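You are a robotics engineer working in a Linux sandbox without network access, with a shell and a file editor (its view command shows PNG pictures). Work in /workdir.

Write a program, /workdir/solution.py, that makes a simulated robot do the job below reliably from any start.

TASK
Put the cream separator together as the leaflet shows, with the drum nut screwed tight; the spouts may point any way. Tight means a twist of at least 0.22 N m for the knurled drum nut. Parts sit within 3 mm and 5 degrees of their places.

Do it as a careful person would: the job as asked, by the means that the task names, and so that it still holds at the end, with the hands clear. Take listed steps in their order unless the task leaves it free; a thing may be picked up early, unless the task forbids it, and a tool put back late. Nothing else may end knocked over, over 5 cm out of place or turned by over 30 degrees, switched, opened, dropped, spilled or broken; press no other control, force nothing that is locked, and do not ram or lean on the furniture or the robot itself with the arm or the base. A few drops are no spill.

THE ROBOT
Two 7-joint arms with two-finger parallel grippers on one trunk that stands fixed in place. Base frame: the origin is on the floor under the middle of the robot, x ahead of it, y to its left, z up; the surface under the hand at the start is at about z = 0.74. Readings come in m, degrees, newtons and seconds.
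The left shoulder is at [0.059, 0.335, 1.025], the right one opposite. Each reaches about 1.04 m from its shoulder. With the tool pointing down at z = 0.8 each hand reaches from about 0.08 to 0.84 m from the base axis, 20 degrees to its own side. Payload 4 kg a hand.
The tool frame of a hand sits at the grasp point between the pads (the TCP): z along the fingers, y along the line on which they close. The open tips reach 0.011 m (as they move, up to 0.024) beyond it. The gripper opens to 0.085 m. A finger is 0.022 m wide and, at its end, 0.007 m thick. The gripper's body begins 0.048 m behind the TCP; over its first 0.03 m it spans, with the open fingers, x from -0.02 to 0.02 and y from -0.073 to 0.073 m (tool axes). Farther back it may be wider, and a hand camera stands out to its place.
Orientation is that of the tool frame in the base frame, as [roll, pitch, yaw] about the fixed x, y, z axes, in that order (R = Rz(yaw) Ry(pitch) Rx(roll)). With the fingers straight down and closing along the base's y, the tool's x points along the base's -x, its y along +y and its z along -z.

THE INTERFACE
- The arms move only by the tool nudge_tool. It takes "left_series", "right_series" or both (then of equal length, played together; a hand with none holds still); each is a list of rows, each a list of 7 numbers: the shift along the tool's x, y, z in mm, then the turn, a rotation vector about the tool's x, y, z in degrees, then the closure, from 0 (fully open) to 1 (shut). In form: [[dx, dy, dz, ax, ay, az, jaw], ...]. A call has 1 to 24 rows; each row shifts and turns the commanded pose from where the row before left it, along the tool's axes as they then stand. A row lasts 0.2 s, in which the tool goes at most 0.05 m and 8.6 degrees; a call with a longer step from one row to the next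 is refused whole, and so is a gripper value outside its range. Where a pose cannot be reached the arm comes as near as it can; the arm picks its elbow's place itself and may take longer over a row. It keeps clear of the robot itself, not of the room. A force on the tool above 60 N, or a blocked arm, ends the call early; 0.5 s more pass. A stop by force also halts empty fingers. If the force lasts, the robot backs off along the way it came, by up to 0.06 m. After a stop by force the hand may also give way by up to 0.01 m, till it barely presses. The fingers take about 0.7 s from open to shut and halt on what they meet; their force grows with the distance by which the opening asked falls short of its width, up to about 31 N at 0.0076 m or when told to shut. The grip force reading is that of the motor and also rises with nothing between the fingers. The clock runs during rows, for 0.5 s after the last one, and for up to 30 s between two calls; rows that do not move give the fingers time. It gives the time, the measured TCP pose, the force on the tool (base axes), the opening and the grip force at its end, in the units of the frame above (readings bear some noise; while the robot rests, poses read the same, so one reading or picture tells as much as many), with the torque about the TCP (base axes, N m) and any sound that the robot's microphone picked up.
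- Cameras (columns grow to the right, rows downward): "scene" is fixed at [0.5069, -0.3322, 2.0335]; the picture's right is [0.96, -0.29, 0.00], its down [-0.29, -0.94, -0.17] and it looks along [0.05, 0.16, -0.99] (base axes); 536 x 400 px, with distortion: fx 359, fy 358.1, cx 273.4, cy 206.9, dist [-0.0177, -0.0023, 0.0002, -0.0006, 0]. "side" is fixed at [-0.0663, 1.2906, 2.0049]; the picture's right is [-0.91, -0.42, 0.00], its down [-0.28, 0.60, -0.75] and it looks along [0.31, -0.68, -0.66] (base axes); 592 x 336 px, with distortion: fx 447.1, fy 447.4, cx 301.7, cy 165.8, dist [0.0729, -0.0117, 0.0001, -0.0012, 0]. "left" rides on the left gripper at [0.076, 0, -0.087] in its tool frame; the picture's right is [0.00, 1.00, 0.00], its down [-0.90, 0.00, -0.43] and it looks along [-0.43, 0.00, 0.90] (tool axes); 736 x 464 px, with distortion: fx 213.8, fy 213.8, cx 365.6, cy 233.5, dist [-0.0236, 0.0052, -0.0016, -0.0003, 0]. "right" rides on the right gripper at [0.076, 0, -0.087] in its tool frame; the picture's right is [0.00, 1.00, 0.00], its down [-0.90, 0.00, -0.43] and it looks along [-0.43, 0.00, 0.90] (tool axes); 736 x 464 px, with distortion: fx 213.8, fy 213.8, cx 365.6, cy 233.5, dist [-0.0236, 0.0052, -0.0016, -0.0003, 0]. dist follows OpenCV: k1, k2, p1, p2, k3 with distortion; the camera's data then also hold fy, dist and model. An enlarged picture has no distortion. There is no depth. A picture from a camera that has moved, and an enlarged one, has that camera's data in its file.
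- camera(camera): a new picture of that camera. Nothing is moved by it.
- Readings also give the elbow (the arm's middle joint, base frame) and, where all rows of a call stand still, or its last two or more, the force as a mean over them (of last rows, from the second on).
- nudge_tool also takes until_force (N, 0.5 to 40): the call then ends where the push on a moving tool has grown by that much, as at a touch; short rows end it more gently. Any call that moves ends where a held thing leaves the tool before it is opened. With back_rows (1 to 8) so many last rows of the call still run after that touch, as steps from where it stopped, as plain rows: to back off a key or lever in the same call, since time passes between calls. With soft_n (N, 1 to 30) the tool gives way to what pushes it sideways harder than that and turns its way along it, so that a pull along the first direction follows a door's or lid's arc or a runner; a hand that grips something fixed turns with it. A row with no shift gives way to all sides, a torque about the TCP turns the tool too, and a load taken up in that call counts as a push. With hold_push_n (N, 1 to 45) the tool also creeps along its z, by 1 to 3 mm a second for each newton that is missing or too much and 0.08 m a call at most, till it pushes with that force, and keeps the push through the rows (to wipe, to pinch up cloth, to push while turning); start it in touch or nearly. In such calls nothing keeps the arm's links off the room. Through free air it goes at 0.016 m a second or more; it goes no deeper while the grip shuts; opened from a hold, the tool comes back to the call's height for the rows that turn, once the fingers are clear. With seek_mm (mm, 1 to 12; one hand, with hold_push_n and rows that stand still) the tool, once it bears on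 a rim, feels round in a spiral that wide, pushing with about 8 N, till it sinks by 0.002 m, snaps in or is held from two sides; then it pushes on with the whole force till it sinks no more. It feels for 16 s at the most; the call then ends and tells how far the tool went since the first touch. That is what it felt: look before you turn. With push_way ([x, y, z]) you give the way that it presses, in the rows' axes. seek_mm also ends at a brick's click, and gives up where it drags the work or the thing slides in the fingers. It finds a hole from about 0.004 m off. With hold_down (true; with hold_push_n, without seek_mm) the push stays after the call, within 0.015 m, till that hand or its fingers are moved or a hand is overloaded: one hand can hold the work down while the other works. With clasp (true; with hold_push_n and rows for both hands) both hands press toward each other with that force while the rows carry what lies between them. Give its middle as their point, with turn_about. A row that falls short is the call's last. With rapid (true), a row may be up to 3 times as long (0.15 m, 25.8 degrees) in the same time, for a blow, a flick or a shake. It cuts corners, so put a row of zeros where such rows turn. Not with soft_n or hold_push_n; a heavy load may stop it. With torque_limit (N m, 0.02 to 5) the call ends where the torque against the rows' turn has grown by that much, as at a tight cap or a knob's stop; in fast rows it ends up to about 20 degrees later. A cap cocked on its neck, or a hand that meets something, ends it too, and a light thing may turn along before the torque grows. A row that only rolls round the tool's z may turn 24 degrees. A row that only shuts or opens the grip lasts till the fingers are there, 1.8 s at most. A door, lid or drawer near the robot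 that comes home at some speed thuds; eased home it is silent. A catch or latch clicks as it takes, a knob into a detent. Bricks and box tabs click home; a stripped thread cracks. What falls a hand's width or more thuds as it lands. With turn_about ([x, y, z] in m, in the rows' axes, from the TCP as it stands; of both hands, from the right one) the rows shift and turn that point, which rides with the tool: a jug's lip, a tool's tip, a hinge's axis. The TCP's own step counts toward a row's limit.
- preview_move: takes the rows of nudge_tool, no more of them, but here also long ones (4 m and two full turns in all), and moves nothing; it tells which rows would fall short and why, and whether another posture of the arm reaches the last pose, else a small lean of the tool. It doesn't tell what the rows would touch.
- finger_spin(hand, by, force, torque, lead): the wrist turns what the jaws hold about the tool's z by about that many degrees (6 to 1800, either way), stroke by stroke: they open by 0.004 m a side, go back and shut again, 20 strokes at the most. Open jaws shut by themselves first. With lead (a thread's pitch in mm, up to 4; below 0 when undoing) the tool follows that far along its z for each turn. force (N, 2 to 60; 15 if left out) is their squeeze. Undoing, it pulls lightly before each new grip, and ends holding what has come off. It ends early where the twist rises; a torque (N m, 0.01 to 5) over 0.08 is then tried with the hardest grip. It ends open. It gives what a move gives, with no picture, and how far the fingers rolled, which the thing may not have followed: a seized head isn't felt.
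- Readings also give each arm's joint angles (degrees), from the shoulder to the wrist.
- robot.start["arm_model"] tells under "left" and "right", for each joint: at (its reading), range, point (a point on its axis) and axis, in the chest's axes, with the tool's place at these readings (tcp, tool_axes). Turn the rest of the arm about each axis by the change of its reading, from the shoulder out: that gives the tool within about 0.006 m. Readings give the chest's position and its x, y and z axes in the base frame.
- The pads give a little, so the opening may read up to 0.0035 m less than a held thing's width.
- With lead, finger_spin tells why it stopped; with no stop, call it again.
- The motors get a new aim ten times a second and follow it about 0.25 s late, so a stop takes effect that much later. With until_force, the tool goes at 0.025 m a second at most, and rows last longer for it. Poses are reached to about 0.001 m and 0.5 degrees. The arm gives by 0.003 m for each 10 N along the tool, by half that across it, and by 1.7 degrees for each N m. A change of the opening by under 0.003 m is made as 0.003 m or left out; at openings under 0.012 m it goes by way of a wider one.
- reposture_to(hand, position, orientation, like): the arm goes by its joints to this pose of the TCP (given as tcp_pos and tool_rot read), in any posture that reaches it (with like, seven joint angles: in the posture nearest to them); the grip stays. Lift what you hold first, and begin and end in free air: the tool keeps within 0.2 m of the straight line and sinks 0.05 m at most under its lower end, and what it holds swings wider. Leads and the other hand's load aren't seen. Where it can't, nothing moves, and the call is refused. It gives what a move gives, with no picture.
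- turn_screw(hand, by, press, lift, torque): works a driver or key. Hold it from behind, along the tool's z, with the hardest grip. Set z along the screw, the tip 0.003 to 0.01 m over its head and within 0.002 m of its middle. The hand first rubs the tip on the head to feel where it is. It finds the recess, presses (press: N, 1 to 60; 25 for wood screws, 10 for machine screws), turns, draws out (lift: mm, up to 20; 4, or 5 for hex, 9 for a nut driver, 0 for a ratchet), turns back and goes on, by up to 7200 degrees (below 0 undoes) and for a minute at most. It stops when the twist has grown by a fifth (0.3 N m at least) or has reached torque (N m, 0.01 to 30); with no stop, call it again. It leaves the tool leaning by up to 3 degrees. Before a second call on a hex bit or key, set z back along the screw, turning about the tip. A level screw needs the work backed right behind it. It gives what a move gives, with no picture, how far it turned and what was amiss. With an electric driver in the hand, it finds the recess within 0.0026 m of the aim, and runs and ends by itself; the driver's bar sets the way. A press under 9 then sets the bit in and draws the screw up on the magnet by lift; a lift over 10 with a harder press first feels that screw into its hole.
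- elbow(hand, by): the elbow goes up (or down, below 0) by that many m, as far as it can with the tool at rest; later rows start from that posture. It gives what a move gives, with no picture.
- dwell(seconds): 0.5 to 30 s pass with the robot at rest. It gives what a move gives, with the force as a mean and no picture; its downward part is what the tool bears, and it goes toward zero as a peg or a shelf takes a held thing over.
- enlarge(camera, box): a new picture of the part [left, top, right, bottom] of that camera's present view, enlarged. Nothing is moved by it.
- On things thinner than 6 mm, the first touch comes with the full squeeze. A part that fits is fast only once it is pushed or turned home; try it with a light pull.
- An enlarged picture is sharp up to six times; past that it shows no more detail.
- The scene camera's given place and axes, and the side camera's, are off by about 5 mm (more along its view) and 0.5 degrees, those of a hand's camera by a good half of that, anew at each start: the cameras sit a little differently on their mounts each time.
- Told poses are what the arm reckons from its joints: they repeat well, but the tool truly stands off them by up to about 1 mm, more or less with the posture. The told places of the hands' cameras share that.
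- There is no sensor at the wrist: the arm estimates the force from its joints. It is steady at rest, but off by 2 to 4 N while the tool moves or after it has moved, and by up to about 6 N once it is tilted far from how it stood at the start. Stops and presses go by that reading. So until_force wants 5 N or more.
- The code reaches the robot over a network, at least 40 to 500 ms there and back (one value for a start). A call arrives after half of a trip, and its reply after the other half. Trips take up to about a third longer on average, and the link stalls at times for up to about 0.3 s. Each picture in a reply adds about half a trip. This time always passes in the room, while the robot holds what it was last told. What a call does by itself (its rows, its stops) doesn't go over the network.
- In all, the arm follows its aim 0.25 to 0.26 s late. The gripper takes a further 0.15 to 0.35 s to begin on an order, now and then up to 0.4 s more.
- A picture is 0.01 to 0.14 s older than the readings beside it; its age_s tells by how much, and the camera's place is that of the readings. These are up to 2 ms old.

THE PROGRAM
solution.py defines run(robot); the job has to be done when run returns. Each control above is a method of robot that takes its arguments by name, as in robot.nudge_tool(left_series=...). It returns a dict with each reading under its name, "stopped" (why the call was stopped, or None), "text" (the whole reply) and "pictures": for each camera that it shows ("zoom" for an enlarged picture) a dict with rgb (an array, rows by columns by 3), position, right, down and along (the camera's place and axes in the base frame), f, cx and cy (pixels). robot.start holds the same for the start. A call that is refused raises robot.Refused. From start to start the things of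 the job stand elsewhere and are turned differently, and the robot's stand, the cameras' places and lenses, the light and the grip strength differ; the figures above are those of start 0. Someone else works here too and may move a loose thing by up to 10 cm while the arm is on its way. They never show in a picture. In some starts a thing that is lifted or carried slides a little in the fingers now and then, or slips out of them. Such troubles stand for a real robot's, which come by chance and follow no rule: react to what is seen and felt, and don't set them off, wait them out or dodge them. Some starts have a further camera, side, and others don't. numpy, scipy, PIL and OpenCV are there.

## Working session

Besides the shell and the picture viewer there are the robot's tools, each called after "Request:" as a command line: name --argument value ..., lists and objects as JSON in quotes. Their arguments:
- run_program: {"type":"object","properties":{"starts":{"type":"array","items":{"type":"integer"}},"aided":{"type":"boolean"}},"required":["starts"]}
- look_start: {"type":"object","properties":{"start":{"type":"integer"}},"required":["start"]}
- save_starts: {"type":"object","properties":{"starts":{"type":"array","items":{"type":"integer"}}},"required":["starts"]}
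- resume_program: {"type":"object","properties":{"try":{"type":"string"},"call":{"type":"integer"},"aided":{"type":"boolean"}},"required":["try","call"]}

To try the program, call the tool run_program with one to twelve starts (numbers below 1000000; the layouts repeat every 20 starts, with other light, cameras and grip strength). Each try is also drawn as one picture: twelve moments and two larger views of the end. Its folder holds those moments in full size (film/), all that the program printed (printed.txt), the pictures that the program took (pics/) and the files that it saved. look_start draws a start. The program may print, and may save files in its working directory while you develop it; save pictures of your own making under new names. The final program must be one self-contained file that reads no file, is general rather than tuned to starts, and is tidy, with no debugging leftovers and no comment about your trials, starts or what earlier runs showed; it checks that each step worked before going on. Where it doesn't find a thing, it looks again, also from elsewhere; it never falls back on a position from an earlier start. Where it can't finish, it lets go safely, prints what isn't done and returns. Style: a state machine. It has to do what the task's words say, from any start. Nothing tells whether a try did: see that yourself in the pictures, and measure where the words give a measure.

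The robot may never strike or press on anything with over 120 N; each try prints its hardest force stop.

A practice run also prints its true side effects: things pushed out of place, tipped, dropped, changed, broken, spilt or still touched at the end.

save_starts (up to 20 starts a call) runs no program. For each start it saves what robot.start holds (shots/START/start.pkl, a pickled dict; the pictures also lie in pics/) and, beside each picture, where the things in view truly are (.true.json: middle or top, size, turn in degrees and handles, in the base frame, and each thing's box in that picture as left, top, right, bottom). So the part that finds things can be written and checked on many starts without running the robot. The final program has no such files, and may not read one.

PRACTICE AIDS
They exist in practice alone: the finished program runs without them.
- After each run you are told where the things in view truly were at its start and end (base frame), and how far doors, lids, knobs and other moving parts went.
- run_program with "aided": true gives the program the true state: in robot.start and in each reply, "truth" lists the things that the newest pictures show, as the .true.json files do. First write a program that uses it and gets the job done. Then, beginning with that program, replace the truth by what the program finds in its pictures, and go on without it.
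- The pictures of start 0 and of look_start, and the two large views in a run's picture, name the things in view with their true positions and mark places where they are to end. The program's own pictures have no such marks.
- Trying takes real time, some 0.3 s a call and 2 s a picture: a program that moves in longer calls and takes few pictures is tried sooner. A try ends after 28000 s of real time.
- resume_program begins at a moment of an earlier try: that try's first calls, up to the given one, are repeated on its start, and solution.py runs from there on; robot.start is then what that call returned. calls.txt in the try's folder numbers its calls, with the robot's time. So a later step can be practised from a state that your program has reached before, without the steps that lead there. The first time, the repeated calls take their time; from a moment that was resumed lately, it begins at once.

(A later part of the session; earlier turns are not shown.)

```bash
cd /workdir && cat src/30_vision.py src/35_find.py | head -420
```

```text
# ---------------------------------------------------------------- seeing

def sample(image, pixels):
    pixels = np.float32(pixels)
    flat = pixels.reshape(-1, pixels.shape[-2], 2)
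    return cv2.remap(image, flat, None, cv2.INTER_LINEAR).reshape(*pixels.shape[:-1], -1)


def edge_field(rgb):
    """Strength of the edges in a picture, and their directions as doubled angles."""
    smooth = cv2.GaussianBlur(np.float32(rgb), (0, 0), 0.9)
    dx, dy = cv2.Sobel(smooth, -1, 1, 0, scale=1 / 8), cv2.Sobel(smooth, -1, 0, 1, scale=1 / 8)
    xx, yy, xy = (dx * dx).sum(-1), (dy * dy).sum(-1), (dx * dy).sum(-1)
    power = xx + yy
    floor = 3 * np.median(power[power > 0][::7]) + 6
    scale = cv2.dilate(power, np.ones((3, 3), np.uint8)) + floor
    return np.sqrt(power), np.dstack([xx - yy, 2 * xy]) / scale[..., None]


def hidden(points, eye, things):
    """Which points have one of the things between them and an eye."""
    behind, rays = np.zeros(len(points), bool), unit(eye - points)
    for thing in things:
        size, ahead = thing.shape.size, ((thing.place - points) * rays).sum(-1)
        aside = np.linalg.norm(points + ahead[:, None] * rays - thing.place, axis=-1)
        near = np.flatnonzero(~behind & (aside < size))
        steps = np.maximum(ahead[near] - size, 1.5 * MM)[:, None] + np.arange(0, 2 * size, 1.5 * MM)
        path = thing.to_own(points[near])[:, None] + steps[..., None] * (rays[near] @ thing.axes)[:, None]
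        behind[near] = thing.shape.holds(path).any(axis=1)
    return behind


class View:
    """An enlarged picture from a hand camera, whose mount is off by the arm's `mount`."""

    def __init__(self, picture, arm, blind=None):
        self.rgb, self.arm = picture["rgb"], arm
        self.told_place = np.array(picture["position"], float)
        self.told_axes = np.array([picture[name] for name in ("right", "down", "along")], float)
        self.focal, self.centre = picture["f"], np.array([picture["cx"], picture["cy"]])
        self.strength, self.field = edge_field(self.rgb)
        self.open = np.zeros(self.rgb.shape[:2], np.uint8)
        self.open[3:-3, 3:-3] = 1
        for corners in blind or ():
            pixels = np.int32(np.clip(self.project(corners), -9000, 9000))
            cv2.fillConvexPoly(self.open, cv2.convexHull(pixels), 0)

    def camera(self, mount=None):
        mount = self.arm.mount if mount is None else mount
        return self.told_place + mount[:3] @ self.told_axes, turn(mount[3:]).T @ self.told_axes

    def project(self, points, mount=None):
        place, axes = self.camera(mount)
        seen = (points - place) @ axes.T
        return self.centre + self.focal * seen[..., :2] / np.maximum(seen[..., 2:], 0.01)

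    def shows(self, points, things=()):
        """Which points are in the picture with none of the things before them."""
        shown = sample(self.open, self.project(points))[:, 0] > 0
        shown[shown] = ~hidden(points[shown], self.camera()[0], things)
        return shown

    def rays(self, pixels):
        flat = (pixels - self.centre) / self.focal
        return unit(np.concatenate([flat, np.ones_like(flat[..., :1])], axis=-1) @ self.camera()[1])

    def edges(self, things, others):
        """Visible edge points of things, and second points a little farther along the edges."""
        starts, ends = [], []
        for thing in things:
            points, directions = thing.shape.edges(thing.to_own(self.camera()[0]))
            starts.append(thing.to_base(points))
            ends.append(thing.to_base(points + 0.2 * MM * directions))
        starts, ends = np.vstack(starts), np.vstack(ends)
        shown = self.shows(starts, [*things, *others])
        return starts[shown], ends[shown]

    def normals(self, starts, ends):
        along = unit(self.project(ends) - self.project(starts))
        return np.stack([along[..., 1], -along[..., 0]], axis=-1)

    def trace(self, points, normals):
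        """The picture's edges next to the points: how far along the normals, and how clear."""
        steps = np.arange(-3.0, 3.1, 0.5)
        pixels = self.project(points)[:, None] + steps[:, None] * normals[:, None]
        strength = sample(self.strength, pixels)[..., 0]
        clear = (sample(self.field, pixels) * doubled(normals)[:, None]).sum(-1)
        before, here, after = strength[:, :-2], strength[:, 1:-1], strength[:, 2:]
        peaks = np.where((here >= before) & (here > after), clear[:, 1:-1], 0.0)
        best = np.arange(len(points)), (peaks * np.exp(-steps[1:-1] ** 2 / 8)).argmax(axis=1)
        bend = np.minimum(before[best] - 2 * here[best] + after[best], -1e-6)
        between = np.clip(0.25 * (before[best] - after[best]) / bend, -0.5, 0.5)
        return steps[1:-1][best[1]] + between, np.maximum(peaks[best], 0.0)

    def without(self, things):
        """The view with the edges of some things wiped out."""
        view, kept = copy(self), self.open.copy()
        for thing in things:
            starts, ends = self.edges([thing], [other for other in things if apart(other, thing) < 0.2])
            if len(starts):
                strokes = self.project(np.stack([starts + k * (ends - starts) for k in (-20, 20)], axis=1))
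                cv2.polylines(kept, np.int32(np.round(strokes)), False, 0, 4)
        view.field = self.field * kept[..., None]
        return view

    def colour(self, points):
        return np.median(sample(self.rgb, self.project(points)), axis=0)


def doubled(normals):
    x, y = normals[..., 0], normals[..., 1]
    return np.stack([x * x - y * y, 2 * x * y], axis=-1)


def displaced(points, moves, pivot, frame):
    """Points after each of the moves: a shift and a turn about the pivot, in the frame's axes."""
    rotations = turn(moves[:, 3:] @ frame.T)
    return pivot + (moves[:, :3] @ frame.T)[:, None] + (points - pivot) @ rotations.transpose(0, 2, 1)


def spread(x=0.0, y=0.0, z=0.0, about_x=0.0, about_y=0.0, about_z=0.0):
    """How far a pose may be off, in mm and degrees."""
    return np.array([x * MM, y * MM, z * MM, about_x, about_y, about_z])


class Sighting:
    """Things laid onto the edges in a view by one common move.

    `things` are the moved ones; `shown` is the number of their edge points that nothing hides,
    `count` the number that the picture confirms, `support` their share, and `weakest` that
    share among the edges of the direction for which it is least.
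    """

    def __init__(self, view, things, others, doubt, pivot=None, frame=np.eye(3)):
        self.view, self.things, self.others = view, list(things), others
        self.pivot = things[0].place if pivot is None else pivot
        self.doubt, self.frame = doubt, frame
        self.support, self.weakest, self.shown, self.count, self.total = 0.0, 0.0, 0, 0, np.zeros(6)
        if self.search():
            self.settle()

    @property
    def thing(self):
        return self.things[0]

    def shift(self, move):
        rotation, self.total = turn(self.frame @ move[3:]), self.total + move
        pivot = self.pivot + self.frame @ move[:3]
        self.things = [Thing(t.shape, pivot + rotation @ (t.place - self.pivot), rotation @ t.axes)
                       for t in self.things]
        self.pivot = pivot

    def search(self):
        """Finds the pose roughly: the best of many random moves breed finer ones."""
        starts, ends = self.view.edges(self.things, self.others)
        if len(starts) < 8:
            return False
        keep = slice(None, None, len(starts) // 150 + 1)
        starts, normals = starts[keep], self.view.normals(starts, ends)[keep]
        probes = self.view.project(displaced(starts, np.diag(self.doubt), self.pivot, self.frame))
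        probes = ((probes - self.view.project(starts)) * normals).sum(-1)
        pixels = np.sqrt((probes ** 2).sum(axis=0).mean())
        random, best, scale = np.random.default_rng(0), np.zeros((1, 6)), 1.2
        while True:
            moves = np.repeat(best, 720 // len(best), axis=0)
            moves = np.vstack([best, moves + random.normal(size=moves.shape) * self.doubt * scale])
            blur = np.clip(0.22 * pixels * scale, 0.6, 6.0)
            field = sample(cv2.GaussianBlur(self.view.field, (0, 0), blur),
                           self.view.project(displaced(starts, moves, self.pivot, self.frame)))
            score = (field * doubled(normals)).sum(-1).mean(-1)
            score *= 1 - 0.01 * ((moves / (self.doubt + 1e-9)) ** 2).sum(-1)
            best = moves[np.argsort(-score)[:24]]
            if pixels * scale < 0.8:
                self.shift(best[0])
                return True
            scale *= 0.55

    def settle(self):
        """Finds the pose finely, by least squares on the nearest edges."""
        starts, ends = self.view.edges(self.things, self.others)
        if len(starts) < 8:
            return
        for width in (3.0, 2.0, 1.5, 1.5, 1.5):
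            normals = self.view.normals(starts, ends)
            gaps, clear = self.view.trace(starts, normals)
            pixels = self.view.project(starts)
            probes = displaced(starts, np.diag(self.doubt) * 0.01, self.pivot, self.frame)
            slopes = 100 * ((self.view.project(probes) - pixels) * normals).sum(-1)
            weights = clear * np.maximum(1 - (gaps / width) ** 2, 0) ** 2
            step = np.linalg.solve((slopes * weights) @ slopes.T + np.eye(6),
                                   slopes @ (weights * gaps) - self.total / (self.doubt + 1e-9))
            move = step * self.doubt
            starts, ends = (displaced(p, move[None], self.pivot, self.frame)[0] for p in (starts, ends))
            self.shift(move)
        found = (clear > 0.4) & (abs(gaps) < 1.3)
        self.support, self.shown, self.count = float(found.mean()), len(found), int(found.sum())
        weights = (normals @ level(np.arange(0.0, 180.0, 15.0))[:, :2].T) ** 4
        self.weakest = ((found @ weights + 1) / (weights.sum(axis=0) + 1)).min()
        self.points, self.normals = starts[found] - self.thing.place, normals[found]
        self.targets = ((pixels * normals).sum(-1) + gaps)[found]


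FIELD = np.array([[0.15, -0.85], [1.15, 0.65]])
# Lowest and highest tint of each paint, counted from that of the table's wood.
PAINTS = {"red": ((0.5, -9), (9, 9)), "orange": ((0.25, -9), (0.95, 0.1)),
          "yellow": ((-0.35, -9), (0.25, -0.2)), "brass": ((-0.4, -9), (0.6, -0.07)),
          "wood": ((-0.2, -0.2), (0.2, 0.25)), "grey": ((-0.65, 0.15), (0.0, 0.9)),
          "blue": ((-9, 0.7), (-0.55, 9))}


class Plan:
    """A view redrawn as a map of the plane at a height; rows run along x and columns along y."""
    CELL = 1.5 * MM

    def __init__(self, view, height=TABLE):
        self.view, self.height, self.eye = view, height, view.camera()[0]
        rays = view.rays(np.array([[0, 0], [1, 0], [0, 1], [1, 1]]) * view.rgb.shape[1::-1])
        ends = self.eye[:2] + rays[:, :2] * (self.eye[2] - height) / np.maximum(-rays[:, 2:], 0.3)
        self.corner = np.maximum(ends.min(axis=0), FIELD[0] - 0.1)
        size = np.maximum((np.minimum(ends.max(axis=0), FIELD[1] + 0.1) - self.corner) / self.CELL, 9)
        pixels = view.project(self.point(np.indices(size.astype(int)).transpose(1, 2, 0)))
        self.rgb = cv2.remap(view.rgb, np.float32(pixels), None, cv2.INTER_LINEAR,
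                             borderMode=cv2.BORDER_REPLICATE)
        self.open = sample(view.open, pixels)[..., 0]
        self.field = edge_field(self.rgb)[1] * self.open[..., None]

    def point(self, cells):
        flat = self.corner + cells * self.CELL
        return np.concatenate([flat, np.full_like(flat[..., :1], self.height)], axis=-1)

    def peaks(self, score, least, apart):
        size = int(apart / self.CELL) | 1
        top = (score >= cv2.dilate(score, np.ones((size, size), np.uint8))) & (score > least)
        cells = np.argwhere(top)
        return cells[np.argsort(-score[top])]

    def round_things(self, shape, rise, most):
        """Likely places of a shape that stands `rise` over the plane."""
        score = np.zeros(self.open.shape, np.float32)
        nadir = (self.eye[:2] - self.corner) / self.CELL
        for radius, height in shape.circles:
            scale = 1 / (1 - (rise + height) / (self.eye[2] - self.height))
            cells = radius * scale / self.CELL
            row, column = np.indices((2 * int(cells + 3) + 1,) * 2) - int(cells + 3)
            band = np.exp(-(np.hypot(row, column) - cells) ** 2 / 1.5)
            kernel = doubled(unit(np.dstack([column, row]))) * (band / band.sum())[..., None]
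            match = sum(cv2.filter2D(self.field[..., k], -1, kernel[..., k],
                                     borderType=cv2.BORDER_CONSTANT) for k in range(2))
            warp = np.c_[np.eye(2) * scale, nadir[::-1] * (1 - scale)]
            score += cv2.warpAffine(cv2.dilate(match, np.ones((3, 3), np.uint8)), warp,
                                    match.shape[::-1], flags=cv2.INTER_LINEAR | cv2.WARP_INVERSE_MAP)
        score = cv2.GaussianBlur(score / len(shape.circles), (0, 0), 1.0)
        return [self.point(cell) + rise * UP for cell in self.peaks(score, 0.17, 0.03)[:most]]

    def stencil(self, image, inside, outside, headings, least):
        """Scores, places and headings at which an image is high inside a pattern and low outside."""
        half = int(abs(np.vstack([inside, outside])).max() * 1.45 / self.CELL) + 2
        image, scores = np.float32(np.where(self.open, image, 0.5)), []
        for heading in headings:
            kernel = np.zeros((2 * half + 1,) * 2, np.float32)
            for points, weight in ((inside, 1.0), (outside, -1.0)):
                cells = np.round(points @ turn(heading * UP)[:2, :2].T / self.CELL).astype(int) + half
                np.add.at(kernel, tuple(cells.T), weight / len(points))
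            scores.append(cv2.filter2D(image, -1, kernel) * self.open)
        best, which = np.max(scores, axis=0), np.argmax(scores, axis=0)
        return [(best[tuple(cell)], self.point(cell), headings[which[tuple(cell)]])
                for cell in self.peaks(best, least, 0.1)[:3]]


def patch(x0, x1, y0, y1):
    """Points all over a rectangle that is given in mm."""
    return np.mgrid[x0:x1 + 0.1:1.5, y0:y1 + 0.1:1.5].reshape(2, -1).T * MM


def tint(rgb):
    """Redness and blueness of colours, whatever their brightness."""
    light = np.log(np.float32(rgb) + 8)
    return light[..., ::2] - light[..., 1:2]


def off_paint(view, thing):
    """How far a thing's colour in a view is from its paint; a glaring face tells less."""
    radius, height, name = thing.shape.paint
    points = thing.to_base(ring(radius * MM, height * MM, 24)[0] if thing.tilt < 45 else thing.shape.probe)
    points = points[view.shows(points, [thing])]
    if len(points) < 4:
        return 1.0
    colour = view.colour(points)
    shade = tint(colour) - view.arm.wood
    return np.linalg.norm(shade - np.clip(shade, *PAINTS[name])) * (0.3 if colour.max() > 250 else 1)


def merit(sighting):
    return sighting.count * (sighting.support - 0.6)


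def sight_round_things(plan, shape, rises, others=()):
    """All sightings in a plan of an upright shape that stands at one of some heights."""
    sightings = []
    for rise in rises:
        for place in plan.round_things(shape, rise, 12 if shape is DISC else 3):
            if np.all((place[:2] > FIELD[0]) & (place[:2] < FIELD[1])):
                seen = Sighting(plan.view, [Thing(shape, place)], others, spread(1.5, 1.5, 2))
                whole = len(shape.edges(seen.thing.to_own(plan.eye))[0])
                seen.support -= off_paint(plan.view, seen.thing)
                if seen.support > 0.68 and seen.count > 0.4 * whole:
                    seen.height = place[2]
                    sightings.append(seen)
    return sightings


def aspects(shape):
    """The ways a shape can look from above: its axes, and points and directions of its edges."""
    turns, edges = [], []
    for tilt in range(0, 181, 18):
        own = Thing(shape, -shape.height / 2 * turn([0, tilt, 0])[:, 2], turn([0, tilt, 0]))
        points, directions = shape.edges(own.to_own(0.3 * UP))
        shown = np.flatnonzero(~hidden(own.to_base(points), 0.3 * UP, [own]))
        shown = shown[np.linspace(0, len(shown) - 1, 64).astype(int)]
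        for spin in np.linspace(0, 360, int(24 * np.sin(np.radians(tilt))) + 1, endpoint=False):
            turns.append(turn(spin * UP) @ own.axes)
            edges.append([points[shown] - shape.height / 2 * UP, directions[shown]] @ turns[-1].T)
    return np.array(turns), *np.swapaxes(edges, 0, 1)


def likely_poses(view, shape, terrain):
    """Poses, however turned, in which a shape on the terrain best fits a view's edges; best first.

    The picture is searched tile by tile, since a shape looks nearly the same all over a tile.
    """
    tile, margin, eye = 24, 100, view.camera()[0]
    stride = max(2.5 * MM * view.focal / (eye[2] - TABLE), 2.5)
    angles = np.arange(8) * np.pi / 4
    matches = np.maximum(view.field @ np.float32([np.cos(angles), np.sin(angles)]), 0) ** 2
    matches = cv2.GaussianBlur(cv2.dilate(matches, np.ones((int(stride) | 1,) * 2, np.uint8)), (0, 0), stride / 2)
    cells = (np.array(view.open.shape) / stride).astype(int)
    matches = np.pad(matches[np.ix_(*[np.int32(np.arange(n) * stride) for n in cells])].transpose(2, 0, 1),
                     ((0, 0), (margin, margin), (margin, margin)))
    windows = np.lib.stride_tricks.sliding_window_view(matches, (tile, tile), axis=(1, 2))
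    turns, points, directions = aspects(shape)
    found = []
    for row, column, rise in product(*[range(0, n, tile) for n in cells], (0, 0.035, 0.075, 0.12, 0.17)):
        pixel = (np.array([column, row]) + tile / 2) * stride
        ray = view.rays(pixel)
        frame = swing(UP, -ray)
        upward = (frame @ turns)[:, 2, 2:]
        heights = TABLE + rise + (shape.outline[:, 0] * np.sqrt(1.0001 - upward ** 2)
                                  - (shape.outline[:, 1] - shape.height / 2) * upward).max(axis=1)
        middles = eye + ray * ((eye[2] - heights) / max(-ray[2], 0.2))[:, None]
        if eye[2] - heights.max() < 0.07 or terrain.lack(middles[:1], 50, 0) + heights[0] < TABLE + rise - 0.02:
            continue
        starts = middles[:, None] + points @ frame.T
        normals = doubled(view.normals(starts, starts + 0.2 * MM * directions @ frame.T))
        bins = np.int32(np.round(np.arctan2(normals[..., 1], normals[..., 0]) * 4 / np.pi)) % 8
        corners = np.int32(np.round(view.project(starts)[..., ::-1] / stride)) + margin - tile // 2
        corners = np.clip(corners, 0, np.array(windows.shape[1:3]) - 1)
        # Edges of a rare direction count more, or every long straight edge would fit a side view.
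        weights = 1 / (abs(normals @ normals.transpose(0, 2, 1) + 1) ** 4).sum(axis=-1, dtype=np.float32)
        scores = windows[bins, corners[..., 0], corners[..., 1]].reshape(*bins.shape, -1)
        scores = ((weights / weights.sum(axis=1, keepdims=True))[:, None] @ scores)[:, 0]
        for number in np.argsort(-scores.max(axis=1))[:5]:
            ray = view.rays((np.array([column, row]) + divmod(scores[number].argmax(), tile)[::-1]) * stride)
            middle = eye + ray * (eye[2] - heights[number]) / max(-ray[2], 0.2)
            axes = swing(UP, -ray) @ turns[number]
            found.append((scores[number].max(), Thing(shape, middle - shape.height / 2 * axes[:, 2], axes)))
    rays = np.zeros((0, 3))
    for _, thing in sorted(found, key=lambda pair: -pair[0]):
        ray = unit(thing.middle - eye)
        if (np.linalg.norm(rays - ray, axis=1) < 0.04).sum() < 4 and terrain.buries(thing) < 0.5:
            rays = np.vstack([rays, ray])
            yield thing


def at_rest(thing, eye):
    """The thing on the table in the nearest of its resting poses, on the same line of sight."""
    tilt = min(thing.shape.resting_tilts(), key=lambda tilt: abs(tilt - thing.tilt))
    axis = turn(heading_of(thing.axes[:, 2]) * UP) @ turn([0, tilt, 0]) @ UP
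    thing, ray = thing.turned(swing(thing.axes[:, 2], axis)), thing.middle - eye
    return Thing(thing.shape, thing.place + ray * (TABLE - thing.lowest) / ray[2], thing.axes)


def sight_resting(view, thing, others, doubt):
    """A sighting of a thing that rests on a level top."""
    lying = thing.shape is TAP or 1 < thing.tilt < 179
    return Sighting(view, [thing], others, spread(doubt, doubt, 0.5, about_z=doubt * lying), thing.middle)


def sight_anyhow(view, shape, others, terrain):
    """Sightings of a shape that may lie in any way among known things; best first."""
    others = [thing for thing in others if len(thing.shape.circles)]
    view, eye, sightings = view.without(others), view.camera()[0], []
    upright = [Thing(shape, place) for place in Plan(view).round_things(shape, 0.0, 3)]
    for thing in upright + list(islice(likely_poses(view, shape, terrain), 32)):
        frame = swing(UP, unit(eye - thing.middle))
        near = [other for other in others if apart(other, thing) < 0.2]
        rough = Sighting(view, [thing], near, spread(2, 2, 12, 8, 8, 6), thing.middle, frame)
        if rough.support < 0.4:
            continue
        propped = Sighting(view, rough.things, near, spread(1, 1, 5, 3, 3, 2), rough.thing.middle, frame)
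        propped.support -= 0.06
        for seen in (propped, sight_resting(view, at_rest(rough.thing, eye), near, 2)):
            points = seen.thing.to_base(shape.probe)
            floating = seen is propped and (terrain.lack(points * [1, 1, 0], 6, 0) < TABLE + 4 * MM
                                            or terrain.lack(points, 6, 0) < -0.015)
            seen.support -= off_paint(view, seen.thing) / 2
            if seen.support > 0.55 and seen.weakest > 0.45 and seen.count > 40 and not (
                    floating or terrain.buries(seen.thing) > 0.25 or seen.thing.lowest < TABLE - 0.01):
                sightings.append(seen)
    return sorted(sightings, key=merit, reverse=True)


def right_way_round(view, thing):
    """Settles which face of a nut or a float is up: the nut's bore is chamfered at its foot."""
    facing = unit(thing.to_own(view.camera()[0]) - thing.shape.height / 2 * UP)[2]
    if thing.shape is NUT and abs(facing) > 0.55:
        rings = np.array([ring(radius * MM, NUT.height * (facing > 0), 24)[0] for radius in (9.2, 11.5)])
        inner, outer = np.log(np.float32(sample(view.rgb, view.project(thing.to_base(rings)))).sum(-1) + 20)
        wrong = (np.median(abs(inner - outer)) > 0.25) == (facing > 0)
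    else:
        wrong = thing.shape is FLOAT and thing.tilt > 90
```

```bash
cd /workdir && sed -n 218,340p src/35_find.py; cat dev/x_flat.py; cat dev/t21.py
```

```text
        wrong = thing.shape is FLOAT and thing.tilt > 90
    return thing.flipped() if wrong else thing


def lying_tap(middle, heading):
    """The tap on the table, where it rests on collar and head; `heading` is from head to tip."""
    along = unit(-level(heading) - 0.055 * UP)
    across = unit(np.cross(along, UP))
    place = np.array([*middle[:2], TABLE + 9.6 * MM]) - TAP_MIDDLE * along
    return Thing(TAP, place, np.stack([np.cross(across, along), across, along], axis=1))


def sight_taps(view, others=()):
    """All sightings of the lying tap, a dark T on a lighter ground."""
    plan, sightings = Plan(view, TABLE + 10 * MM), []
    light = np.float32(plan.rgb.max(axis=-1))
    dark = np.clip(1.6 - 2 * light / (np.median(light[plan.open > 0]) + 1), 0, 1)
    inside = np.vstack([patch(-59, -45, -19, 19), patch(-43, 58, -3, 3), patch(40, 56, -6, 6)])
    outside = np.vstack([patch(-33, 30, 12, 18), patch(-33, 30, -18, -12), patch(-72, -69, -19, 19)])
    for score, middle, heading in plan.stencil(dark, inside, outside, np.arange(0, 360, 8), 0.5):
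        seen = Sighting(view, [lying_tap(middle, heading)], others, spread(2, 2, about_z=3), middle)
        seen.support = (seen.support + 2 * score) / 3 + 0.05
        if seen.support > 0.72 and seen.count > 45:
            sightings.append(seen)
    return sightings


def with_nozzle_found(view, thing):
    """A spout turned so that its nozzle lies on the strip that is least like wood."""
    tip = thing.shape.boxes[0, 1, 0] / MM
    inside = patch(70, tip - 4, -8, 8)
    outside = np.vstack([patch(74, tip, 21, 24), patch(74, tip, -24, -21)])
    turns = thing.axes @ turn(np.arange(0, 360, 3)[:, None] * UP)

    def unlike_wood(flat):
        points = thing.place + np.c_[flat, np.full(len(flat), 0.014)] @ turns.transpose(0, 2, 1)
        pixels = view.project(points)
        unlike = np.linalg.norm(tint(sample(view.rgb, pixels)) - view.arm.wood, axis=-1)
        return np.where(sample(view.open, pixels)[..., 0], np.minimum(unlike, 0.4), 0.15).mean(axis=1)

    score = unlike_wood(inside) - unlike_wood(outside)
    return Thing(thing.shape, thing.place, turns[score.argmax()]), score.max()


def wood_tint(plans):
    """The commonest warm tint in some plans."""
    tints = np.vstack([tint(plan.rgb[plan.open > 0][::5]) for plan in plans])
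    counts, reds, blues = np.histogram2d(*tints.T, bins=45, range=[[0, 0.9], [-1.2, -0.3]])
    red, blue = np.unravel_index(cv2.GaussianBlur(counts, (0, 0), 1.5).argmax(), counts.shape)
    return np.array([reds[red], blues[blue]]) + 0.01


def sight_leaflet(view):
    """The leaflet, found by the pale strip along its foot; None if the view doesn't show it."""
    plan = Plan(view)
    pale = np.clip((tint(plan.rgb) - view.arm.wood) @ [-0.5, 1.0] / 0.45, 0, 1)
    ends = np.vstack([patch(2, 14, 222, 280), patch(2, 14, -280, -222)])
    outside = np.vstack([patch(-14, -3, -205, 205), ends, ends, ends])
    for _, place, heading in plan.stencil(pale, patch(2, 14, -205, 205), outside,
                                          np.arange(-30, 31, 2), 0.62):
        return Thing(LEAFLET, place, turn(heading * UP) @ turn([0, 30, 0]))
    return None


def drying_board(cones):
    """The board with its three by three pegs, from the cones that are on it."""
    places = np.array([cone.place for cone in cones]) * [1, 1, 0]
    gaps = (places[:, None] - places).reshape(-1, 3)
    gaps = gaps[abs(np.linalg.norm(gaps, axis=1) - PEG_PITCH) < 0.005]
    axes = turn(heading_of(level(4 * heading_of(gaps)).sum(axis=0)) / 4 * UP)
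    return [Thing(PEG, place + TABLE * UP, axes) for place in places]


def sort_out(sightings, spare=0):
    """Groups the sightings by thing, best first, and drops those whose room a better one takes.

    Of each shape it keeps as many as there are, and `spare` more.
    """
    groups, kept = [], []
    for seen in sorted(sightings, key=merit, reverse=True):
        for group in groups:
            if group[0].thing.shape is seen.thing.shape and apart(group[0].thing, seen.thing) < 0.015:
                group.append(seen)
                break
        else:
            groups.append([seen])
    for group in sorted(groups, key=lambda group: -sum(map(merit, group))):
        thing, rivals = group[0].thing, [other[0].thing for other in kept]
        if sum(rival.shape is thing.shape for rival in rivals) < max(ORDER.count(thing.shape), 1) + spare and all(
                apart(thing, rival) > 0.7 * (thing.shape.radius + rival.shape.radius) for rival in rivals):
            kept.append(group)
    return kept


def calibrate(arm, groups):
    """Finds how a hand camera sits, from groups of sightings of one resting thing each."""
    groups = [[s for s in group if s.view.arm is arm] for group in groups]
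    groups = [group for group in groups if group]
    views = list({id(s.view): s.view for group in groups for s in group}.values())
    doubt = np.r_[spread(3, 3, 3, 0.3, 0.3, 0.3), np.tile([0.5 * MM], 3 * len(views)),
                  np.tile([0.02, 0.02, 0.5 * MM], len(groups))]
    normal, right = np.eye(len(doubt)), np.zeros(len(doubt))
    for number, group in enumerate(groups):
        for seen in group:
            points = seen.points + [*group[0].thing.place[:2], seen.height]

            def misses(change):
                pixels = seen.view.project(points + change[6:], change[:6])
                return seen.targets - (pixels * seen.normals).sum(-1)

            now = misses(np.zeros(9))
            slopes = np.array([(now - misses(step)) / 1e-4 for step in np.eye(9) * 1e-4])
            own = np.r_[0:6, 6 + 3 * views.index(seen.view) + np.arange(3),
                        6 + 3 * (len(views) + number) + np.arange(3)]
            slopes = np.vstack([slopes, slopes[6:]]) * doubt[own, None]
            normal[np.ix_(own, own)] += slopes @ slopes.T
            right[own] += slopes @ now
    arm.mount = (np.linalg.solve(normal, right) * doubt)[:6]
_carry=Job.carry; _R=np.random.default_rng(1); _K=[0]
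def _x(self):
    arm=self.move.arm
    if self.part.shape is not DISC: return State.END
    _K[0]+=1
    if _K[0]>LOOPS: return State.END
    places=[p for p in free_places(DISC,self.terrain()) if arm.ease(holding(Thing(DISC,p+0.03*UP,arm.held.axes),arm.load)[0],arm.axes)>0.3]
    p=places[_R.integers(len(places))]; pl,ax=holding(Thing(DISC,p+0.025*UP,swing(arm.held.axes[:,2],UP)@arm.held.axes),arm.load)
    self.travel(arm,pl,ax); arm.grip(0.07); note("DROP disc",p*1000); self.setbacks=0
    raise Trouble("dropped")
Job.carry=_x; LOOPS=10
"""t21.py RUN:call:shape ... : general detection on recorded views"""
exec(open('/workdir/dev/show.py').read())
ims=[]; sc=float(os.environ.get('SC',0.55)); cols=int(os.environ.get('COLS',4))
for a in sys.argv[1:]:
    run,c,name=a.split(':'); run=glob.glob('/workdir/runs/'+run.replace('_','_start'))[0]; L,v=get(run,int(c)); shape=globals()[name]
    d=[s for n,s in LOG[run]['snaps'] if s['calls']<=max(int(c),40)][-1]; v.arm.wood=d['arms'][HANDS.index(L['side'])][1]
    others=[unpack(p) for k in ('stack','loose','fixed') for p in d[k] if k!='loose' or (p[0]!=shape.name or (shape is DISC and p[1][2]>0.76))]
    t=time.time(); S=sight_anyhow(v,shape,others,Terrain(others,d['walls'])); t=time.time()-t
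    print(a,'%.1fs'%t,len(S),' | '.join('%s low %.0f tilt %.0f %.2f/%d'%(np.round(s.thing.middle[:2]*1e3).astype(int),(s.thing.lowest-TABLE)*1e3,s.thing.tilt,s.support,s.count) for s in S[:4]))
    im=paint(v,[])
    for s,col in list(zip(S[:1],[(0,255,0)]))[::-1]: paint(v,[s.thing],[],im,col)
    im=cv2.resize(im,(int(736*sc),int(464*sc)),interpolation=cv2.INTER_AREA); cv2.putText(im,a,(5,20),0,0.5,(0,0,255),1); ims.append(im)
while len(ims)>cols and len(ims)%cols: ims.append(ims[0]*0)
cv2.imwrite('/workdir/dev/o.png',np.vstack([np.hstack(ims[i:i+cols]) for i in range(0,len(ims),cols)]))
```

```bash
cd /workdir && cat src/40_plan.py
```

```text
# ---------------------------------------------------------------- planning

class Terrain:
    """The heights of what stands on the table, the walls behind and beside it, and the other hand."""
    CELL = 2 * MM
    CORNER = np.array([-0.1, -1.1])

    def __init__(self, things, walls, hand=None):
        self.heights, self.grown = np.full((750, 1000), TABLE, np.float32), {}
        for thing in things:
            cloud = thing.to_base(thing.shape.cloud)
            np.maximum.at(self.heights, self.cells(cloud), np.float32(cloud[:, 2]))
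        self.walls, self.hand = walls, None if hand is None else KDTree(hand)

    def cells(self, points):
        cells = np.int32((points[..., :2] - self.CORNER) / self.CELL)
        return np.clip(cells[..., 0], 0, 749), np.clip(cells[..., 1], 0, 999)

    def lack(self, points, beside, below):
        """By how much each set of points must rise to keep these margins, given in mm."""
        if beside not in self.grown:
            size = 2 * round(beside * MM / self.CELL) + 1
            form = cv2.MORPH_ELLIPSE if size < 20 else cv2.MORPH_RECT
            self.grown[beside] = cv2.dilate(self.heights, cv2.getStructuringElement(form, (size, size)))
        return (self.grown[beside][self.cells(points)] + below * MM - points[..., 2]).max(axis=-1)

    def buries(self, thing):
        """The share of a thing that is inside or under others."""
        return (self.lack(thing.to_base(thing.shape.probe)[:, None], 0, -3) > 0).mean()

    def barred(self, points):
        """Which sets of points reach into a wall or close to the other hand."""
        barred = ((points[..., 0] > self.walls[0]) | (points[..., 1] < self.walls[1])).any(axis=-1)
        if self.hand is not None:
            gaps = self.hand.query(points[..., ::5, :], distance_upper_bound=0.025)[0]
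            barred |= np.isfinite(gaps).any(axis=-1)
        return barred


def posed(points, places, axes):
    return places[..., None, :] + points @ np.swapaxes(axes, -1, -2)


def burden(arm, terrain, places, axes, openings, headroom, drop=0.0):
    """How awkward tool poses are (infinitely so if impossible), and by how much they must rise.

    The pads are at the first opening and the rest at the second. The arm has to reach
    `headroom` higher as well, and a pose may rise by `drop` to come clear.
    """
    ease = np.minimum(arm.ease(places, axes), arm.ease(places + headroom * UP, axes))
    cost, rise, near = np.full(len(places), np.inf), np.zeros(len(places)), ease > 0
    if near.any():
        pads = posed(hand_points(openings[0])[0], places[near], axes[near])
        body = posed(hand_points(openings[1])[1], places[near], axes[near])
        forearm = terrain.lack(arm.forearm(places[near], axes[near]), 45, 60)
        lack = np.max([terrain.lack(pads, 2, 1), terrain.lack(body, 4, 3), forearm], axis=0).clip(0)
        tight = 0.4 * (terrain.lack(pads, 8, 1) > lack + MM) + 0.8 * (terrain.lack(body, 14, 9) > lack)
        roll = arm.posture(places[near], axes[near])[3]
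        value = tight + 40 * lack + 3 * (1 - np.minimum(ease[near], 1)) ** 2 + (roll / 130) ** 2
        cost[near] = np.where((lack > drop + 0.3 * MM) | terrain.barred(body), np.inf, value)
        rise[near] = lack
    return cost, rise


class Grip:
    """How a shape is taken. All arguments are in mm.

    The pads close to `width` on the point at `height`, which is on the axis or else on the wall
    at radius `rim`. They reach up to `depth` past that point but stay above `floor`, and open
    by `gap` to come and go. The part may be let go up to `drop` over its seat. From `entry`
    over its seat on, it has to be lined up exactly. A soft part is pressed in by `squeeze` only.
    On the seat the hand must be free to turn by `sweep` degrees to both sides.
    """
    SLANT = 0.0  # The angle of the jaws' line to the part's foot.

    def __init__(self, width, height, depth, gap, floor=None, entry=0, rim=0, drop=0, squeeze=99, sweep=0):
        self.width, self.height, self.depth, self.entry, self.rim, self.drop = (
            np.array([width, height, depth, entry, rim, drop]) * MM)
        self.floor = None if floor is None else floor * MM
        self.opening = min((width + gap) * MM, FULL_OPENING)
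        self.closed, self.sweep = max(width - squeeze, 0) * MM, sweep
        self.loose = min(self.opening, self.width + 10 * MM)

    def fits(self, reading):
        """Whether an opening reads as it does on the part; the pads give a little."""
        return max(self.width - 4.5 * MM, MM) < reading < self.width + 2.5 * MM

    def loads(self, shape):
        """The ways to hold a shape: its pose in the tool frame, and the tool's lean from its axis.

        A grip without a floor may be made from any side on which the open hand is clear.
        """
        leans = range(-165, 181, 15) if self.floor is None else (0, 10, 20, 30, 40, 50, 58, -10, -20)
        for lean, side in product(leans, (-1, 1) if self.rim else (0,)):
            axes, angle, depth = attitude(0, lean), np.radians(abs(lean)), self.depth
            if self.floor is not None:
                depth = min(depth, (self.height - self.floor - 0.011 * np.sin(angle)) / np.cos(angle))
            place = self.height * UP + side * self.rim * axes[:, 1] + (depth - tip_reach(self.width)) * axes[:, 2]
            load = Thing(shape, np.zeros(3)).seen_from(place, axes)
            if depth >= 2.5 * MM and (self.floor is not None or not hand_touches(
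                    load.to_base(shape.cloud), self.opening, 0.4 * MM)):
                yield load, lean

    def way(self, axes):
        """The direction from which the open hand comes, and in which it leaves."""
        return UP

    def settled(self, load):
        """How a load lies once the pads have closed on it."""
        return load


class SlantGrip(Grip):
    """One finger goes aslant into the hole of a disc, and the other comes onto its sloping wall."""
    SLANT, WALL = 25.0, 40.0

    def __init__(self):
        super().__init__(9, height=14.65, depth=10, gap=8, rim=12, drop=30)

    def loads(self, shape):
        for side in (-1, 1):
            axes = attitude(0, 0) @ turn([-side * self.SLANT, 0, 0])
            place = self.height * UP + axes @ [0, side * self.rim, self.depth - tip_reach(self.opening)]
            yield Thing(shape, np.zeros(3)).seen_from(place, axes), 0

    def way(self, axes):
        return -axes[:, 2]

    def settled(self, load):
        """The wall tips till it lies flat on the pad."""
        pivot = np.array([0.0, 0.0, tip_reach(self.width) - self.depth / 2])
        rotation = turn([np.sign(load.axes[1, 2]) * (self.WALL - self.SLANT), 0, 0])
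        return load.carried(pivot - rotation @ pivot, rotation)


GRIPS = {
    DRUM_BASE: Grip(16, height=62, depth=16, gap=24, floor=40, entry=9, sweep=45),
    DISTRIBUTOR: Grip(23, height=38, depth=15, gap=20, floor=20, entry=83),
    DISC: Grip(57, height=0.5, depth=6, gap=16, floor=-11, entry=42, drop=30),
    PARTING_CONE: Grip(33.5, height=23, depth=7, gap=18, floor=14, entry=26, squeeze=5),
    HOOD: Grip(75, height=33, depth=8, gap=10, floor=18, entry=18),
    NUT: Grip(33.5, height=12, depth=10, gap=18, floor=3, entry=14, sweep=45),
    SKIM_SPOUT: Grip(4.5, height=29, depth=8, gap=8.5, floor=19, entry=7, rim=62.5),
    CREAM_SPOUT: Grip(4.5, height=28, depth=12, gap=9.5, floor=13, entry=7, rim=62),
    CHAMBER: Grip(4.5, height=61, depth=14, gap=14, floor=42, entry=7, rim=62),
    FLOAT: Grip(52, height=14, depth=8, gap=16, floor=4, entry=6, drop=4),
    BOWL: Grip(4.5, height=89, depth=16, gap=20, floor=66, entry=7, rim=98),
    TAP: Grip(42, height=112.4, depth=0, gap=18, entry=18),
}
STEM_GRIPS = [Grip(8.4, height, depth=0, gap=14) for height in (36, 46, 56, 68, 80, 88)]
# Further grips, for parts that have fallen.
RESCUE_GRIPS = {
    DRUM_BASE: [Grip(16, height=33, depth=10, gap=12), Grip(16, height=55, depth=8, gap=12),
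                Grip(16, height=76, depth=8, gap=24)],
    DISTRIBUTOR: [Grip(23, height=28, depth=8, gap=12), Grip(23, height=50, depth=7, gap=20)],
    DISC: [Grip(57, height=0.5, depth=6, gap=16), SlantGrip()],
    PARTING_CONE: [Grip(57, height=0.5, depth=6, gap=16, squeeze=5), Grip(33.5, height=23, depth=6, gap=18, squeeze=5)],
    HOOD: [Grip(75, height=14, depth=8, gap=10)],
    NUT: [Grip(33.5, height=8, depth=4, gap=18), Grip(33.5, height=8, depth=4, gap=9)],
    SKIM_SPOUT: [Grip(4.5, height=1.5, depth=3, gap=10, rim=56.5), Grip(4.5, height=29, depth=6, gap=8, rim=62.5)],
    CREAM_SPOUT: [Grip(4.5, height=1.5, depth=3, gap=10, rim=56.5)],
    CHAMBER: [Grip(9.5, height=12, depth=6, gap=14, rim=59.3)],
    FLOAT: [Grip(52, height=10, depth=5, gap=16)],
    BOWL: [],
}
HEADINGS = np.arange(-180.0, 180.0, 5.0)
RETREAT = 0.09  # How far a hand keeps back before and after a handover.
HANDOVER = 6.0  # About what a handover costs.


class Move:
    """A way to handle a part; `load` is the part's pose in the tool frame.

    It ends on the part's seat with the tool's axes as `put`, or with the part at `spot`. That is
    in the air if the other hand takes the part over there for the move `onward`. With neither
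    of the two, the end is chosen once the part is in the hand.
    """

    def __init__(self, cost, arm, grip, load, put=None, spot=None, onward=None):
        self.cost, self.arm, self.grip, self.load = cost, arm, grip, load
        self.put, self.spot, self.onward = put, spot, onward


def cheapest(moves):
    """The possible ones of some moves, the least awkward first."""
    return sorted((move for move in moves if np.isfinite(move.cost)), key=lambda move: move.cost)


def holding(thing, load):
    """The tool's pose at which a load is where a thing is."""
    axes = thing.axes @ load.axes.T
    return thing.place - axes @ load.place, axes


def seat_burden(arm, load, axes, goal, terrain, top):
    grip = GRIPS[load.shape]
    return burden(arm, terrain, goal - axes @ load.place, axes, (grip.width + 4 * MM, grip.loose),
                  top + 0.015 - goal[2], grip.drop)[0]


def take_burden(arm, part, grip, load, terrain):
    """The tool's places and axes all round a part for a way of holding it, and their burdens."""
    axes = part.axes @ turn(HEADINGS[:, None] * UP) @ load.axes.T
    places, cost = part.place - axes @ load.place, np.full(len(axes), np.inf)
    slope = np.maximum(abs(axes[:, 2, 1]) - np.sin(np.radians(grip.SLANT)), 0)
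    usable = (slope < 0.22) & (axes[:, 2, 2] < -0.4)
    cost[usable] = burden(arm, terrain, places[usable], axes[usable], (grip.opening,) * 2, 0.08)[0]
    return places, axes, cost + 4 * slope


def seating_moves(arm, part, goal, terrains, top):
    """For each way of holding a part, the best move that brings it straight to its seat."""
    grip = GRIPS[part.shape]
    for load, lean in grip.loads(part.shape):
        places, axes, take = take_burden(arm, part, grip, load, terrains[0])
        if np.isinf(take).all():
            continue
        ends, span = attitude(HEADINGS, lean), grip.sweep // 5
        put = seat_burden(arm, load, ends, goal, terrains[1], top)
        put = np.max([np.roll(put, k) for k in range(-span, span + 1)], axis=0)
        total = take[:, None] + put + abs(wrap(tool_heading(axes)[:, None] - HEADINGS)) / 400
        first, second = np.unravel_index(total.argmin(), total.shape)
        yield Move(total[first, second] + abs(lean) / 50 + 0.3 * (lean < 0), arm, grip,
                   part.seen_from(places[first], axes[first]), ends[second])


def all_loads(shape):
    return [(grip, load) for grip in (GRIPS[shape], *RESCUE_GRIPS[shape]) for load, _ in grip.loads(shape)]


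def pick_ups(arm, part, terrain):
    """For each way of holding a part, however it lies, the best move that comes down to pick it up."""
    for grip, load in all_loads(part.shape):
        places, axes, costs = take_burden(arm, part, grip, load, terrain)
        place, axes, cost = places[costs.argmin()], axes[costs.argmin()], costs.min()
        load = part.seen_from(place, axes)
        passing = load.to_base(part.shape.probe) - np.arange(0.004, 0.06, 0.008)[:, None, None] * axes[2]
        if np.isfinite(cost) and (grip.SLANT or not hand_touches(passing, grip.opening, 0.4 * MM)):
            yield Move(cost + 3 * (1 + axes[2, 2]) + bool(grip.SLANT), arm, grip, load)


def free_places(shape, terrain):
    """Places on the table with room for an upright shape."""
    middles = np.mgrid[0.38:0.72:0.03, -0.5:0.38:0.03].reshape(2, -1).T
    places = np.c_[middles, np.full(len(middles), TABLE)]
    points = shape.probe[np.hypot(*shape.probe[:, :2].T) < shape.radius + MM]
    return places[terrain.lack(places[:, None] + points, 25, 0) < 2 * MM]


class Stands:
    """Upright poses in which a part can be left, each with the cost of going on from there."""

    def __init__(self, spots, terrain):
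        poses = [(cost, Thing(spot.shape, spot.place, turn(heading * UP)))
                 for cost, spot in spots for heading in HEADINGS[::3]]
        poses = [(cost, thing) for cost, thing in poses if thing.shape not in NOZZLES
                 or terrain.lack(thing.to_base(thing.shape.probe), 12, 0) < 2 * MM]
        self.costs, self.things, self.terrain = [c for c, _ in poses], [t for _, t in poses], terrain

    def move(self, arm, grip, load):
        """The best move that leaves a load standing."""
        if not self.things:
            return Move(np.inf, arm, grip, load)
        axes = np.array([thing.axes for thing in self.things]) @ load.axes.T
        places = np.array([thing.place for thing in self.things]) - axes @ load.place
        cost = self.costs + 2 * (1 + axes[:, 2, 2]) + burden(
            arm, self.terrain, places, axes, (grip.width + 4 * MM, grip.opening), 0.06, grip.drop)[0]
        return Move(cost.min(), arm, grip, load, spot=self.things[cost.argmin()])


def passes_by(grip, load, other_grip, other_load):
    """Whether an open hand comes to its load along its fingers, clear of that and of the other hand."""
    place, axes = holding(load, other_load)
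    other = place + np.vstack(hand_points(other_grip.width)) @ axes.T
    backs = np.array([0, 0.01, 0.02, 0.035, 0.05, 0.07])[:, None, None] * UP
    return not (hand_touches(other + backs, grip.opening, 3 * MM)
                or hand_touches(load.to_base(load.shape.probe) + backs, grip.opening, 0.4 * MM))


def handovers(giver, taker, grip, load, stands):
    """Moves that pass a load in the air to the other hand, which can then leave it standing."""
    random, terrain = np.random.default_rng(0), stands.terrain
    axes = Rotation.from_quat(random.normal(size=(6000, 4))).as_matrix()
    places = random.uniform([0.38, -0.2, 0.88], [0.66, 0.2, 1.15], (6000, 3))

    def ease(arm, places, axes):
        return np.min([arm.ease(places, axes), arm.ease(places - RETREAT * axes[..., 2], axes),
                       0.6 - 3 * arm.outward * axes[:, 1, 2], np.ones(len(axes))], axis=0)

    def clear(points, places, axes):
        return terrain.lack(posed(points[::7], places, axes), 20, 40) < 0

    easy = ease(giver, places, axes) > 0.5
    easy[easy] = clear(giver.body(load), places[easy], axes[easy])
    places, axes = places[easy], axes[easy]
    cost = 3 * (1 - ease(giver, places, axes)) + 3 * (places[:, 2] - TABLE)
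    for other_grip, other_load in all_loads(load.shape):
        onward = stands.move(taker, other_grip, other_load)
        if np.isinf(onward.cost) or other_grip.SLANT:
            continue
        for azimuth in range(0, 360, 15):
            turned = Thing(load.shape, other_load.place, other_load.axes @ turn(azimuth * UP))
            shift, rotation = holding(load, turned)
            if rotation[2, 2] > 0.3 or not (passes_by(other_grip, turned, grip, load)
                                            and passes_by(grip, load, other_grip, turned)):
                continue
            ends, end_axes = places + axes @ shift, axes @ rotation
            room = ease(taker, ends, end_axes)
            usable = room > 0.3
            usable[usable] = clear(taker.body(None), ends[usable], end_axes[usable])
            total = np.where(usable, cost + 3 * (1 - room), np.inf) + onward.cost + rotation[2, 2]
            for best in np.argsort(total)[:2]:
                yield Move(total[best], giver, grip, load, spot=load.carried(places[best], axes[best]),
                           onward=Move(onward.cost, taker, other_grip, turned))


def tap_load(grip, heading, lean):
    """The lying tap in a tool that has it between the pads; heading 0 is toward the tip."""
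    tap, axes, slant = lying_tap((0, 0), 0), attitude(heading, lean), np.sin(np.radians(lean))
    tips = tap.to_base(grip.height * UP) + 0.0105 * slant * level(heading)
    tips[2] = TABLE + 2 * MM + 0.011 * abs(slant)
    return tap.seen_from(tips - tip_reach(grip.width) * axes[:, 2], axes)


def tap_moves(arms, tap, goal, terrains):
    """Moves that stand the tap in its socket, or else first lay it down where that can be done.

    The first terrain is the present one, the second the one in which the bowl is on.
    """
    middles = np.mgrid[0.42:0.74:0.04, -0.48:0.4:0.04].reshape(2, -1).T
    spots = [lying_tap(middle, heading) for middle in middles for heading in range(-120, 121, 15)]
    lack = terrains[0].lack(np.array([spot.to_base(TAP.probe) for spot in spots]), 30, 0)
    taps = [tap] + [spot for spot, rise in zip(spots, lack) if rise < 2 * MM]
    places, turns = np.array([t.place for t in taps]), np.array([t.axes for t in taps])

    def costs(arm, terrain, grip, load, which=slice(None)):
        axes = turns[which] @ load.axes.T
        return burden(arm, terrain, places[which] - axes @ load.place, axes, (grip.opening,) * 2, 0.06)[0]

    onward, grip = np.full(len(taps), np.inf), GRIPS[TAP]
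    for arm, lean in product(arms, (45, 50, 55)):
        load, axes = tap_load(grip, 0, lean), attitude(HEADINGS, lean - 93)
        put = seat_burden(arm, load, axes, goal, terrains[1], goal[2] + 0.11)
        total = costs(arm, terrains[1], grip, load) + put.min()
        onward = np.minimum(onward, total)
        yield Move(total[0], arm, grip, load, axes[put.argmin()])
    onward += np.linalg.norm(places - tap.place, axis=1)
    good = 1 + np.argsort(onward[1:])[:300]
    for arm, grip, heading, lean in product(arms, STEM_GRIPS, (0, 180), range(-24, 49, 12)):
        load = tap_load(grip, heading, lean)
        take = costs(arm, terrains[0], grip, load, [0])[0]
        if len(good) and np.isfinite(take):
            total = take + costs(arm, terrains[0], grip, load, good) + onward[good] + abs(lean) / 50
            yield Move(total.min() + 1.5, arm, grip, load, spot=taps[good[total.argmin()]])


def arch(arm, terrain, points, start, end, bulge, margin):
    """Tool poses from over one pose to over another, as low as keeps the hand's points clear.

    The wrist's angles change evenly on the way, so that it meets none of their limits.
    `bulge` takes the wrist aside (x, y) and bends it (twist, bend) in the middle of the way.
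    """
    def need(places, turns):
        return places[:, 2] + np.maximum(terrain.lack(posed(points, places, turns), margin, 14),
                                         terrain.lack(arm.forearm(places, turns), 45, 65))

    ends, end_axes = np.array([start[0], end[0]]), np.array([start[1], end[1]])
    wrists, *angles = arm.posture(ends, end_axes)
    length = max(np.linalg.norm(wrists[1] - wrists[0]), np.linalg.norm(ends[1] - ends[0]))
    count = int((length + 2 * np.linalg.norm(bulge[:2])) / 0.04
                + (abs(np.diff(angles)).max() + 2 * np.linalg.norm(bulge[2:])) / 12) + 2
    hump = np.sin(np.linspace(0, np.pi, count))[:, None]
    wrists = np.linspace(*wrists, count) + hump * [*bulge[:2], 0]
    out = (wrists - arm.shoulder) * [1, 1, 0]
    radii = np.linalg.norm(out, axis=1, keepdims=True)
    wrists += unit(out) * np.maximum(min(radii[0, 0], radii[-1, 0], 0.3) - radii, 0)
    for _ in range(3):
        angles = np.transpose(arm.posture(wrists[[0, -1]] + WRIST_TO_TCP * end_axes[..., 2], end_axes)[1:])
        places, turns = arm.poses(wrists, np.linspace(*angles, count) + hump * [*bulge[2:], 0])
        needs, between = need(places, turns), (places[1:] + places[:-1]) / 2
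        steps = np.max([needs[:-1], needs[1:], need(between, turns[1:]), need(between, turns[:-1])], axis=0)
        needs = np.max([np.r_[steps, 0], np.r_[0, steps], places[:, 2]], axis=0)
        needs = np.minimum(np.maximum.accumulate(needs), np.maximum.accumulate(needs[::-1])[::-1])
        wrists[:, 2] += needs - places[:, 2]
        places[:, 2] = needs
    return places, turns


def route(arm, terrain, start, end, load, margin=14):
    """Waypoints of an arch that the arm can follow with a load, or None; the side margin is in mm."""
    points = arm.body(load)
    ends = min(arm.ease(*start), arm.ease(*end))
    random, best = np.random.default_rng(0), (-np.inf, np.zeros(4), None)
    for number in range(90):
        bulge = random.normal(size=4) * [0.1, 0.14, 25, 20] * min(number, 1)
        bulge = bulge if number < 45 else best[1] + bulge / 3
        places, turns = arch(arm, terrain, points, start, end, bulge, margin)
        ease = arm.ease(places, turns).min() - terrain.barred(posed(points, places[1:-1], turns[1:-1])).any()
        best = max(best, (ease, bulge, list(zip(places, turns))), key=lambda option: option[0])
        if ease > min(0.3, ends - 0.1):
            break
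    return best[2] if best[0] > min(-0.05, ends - 0.1) else None
```

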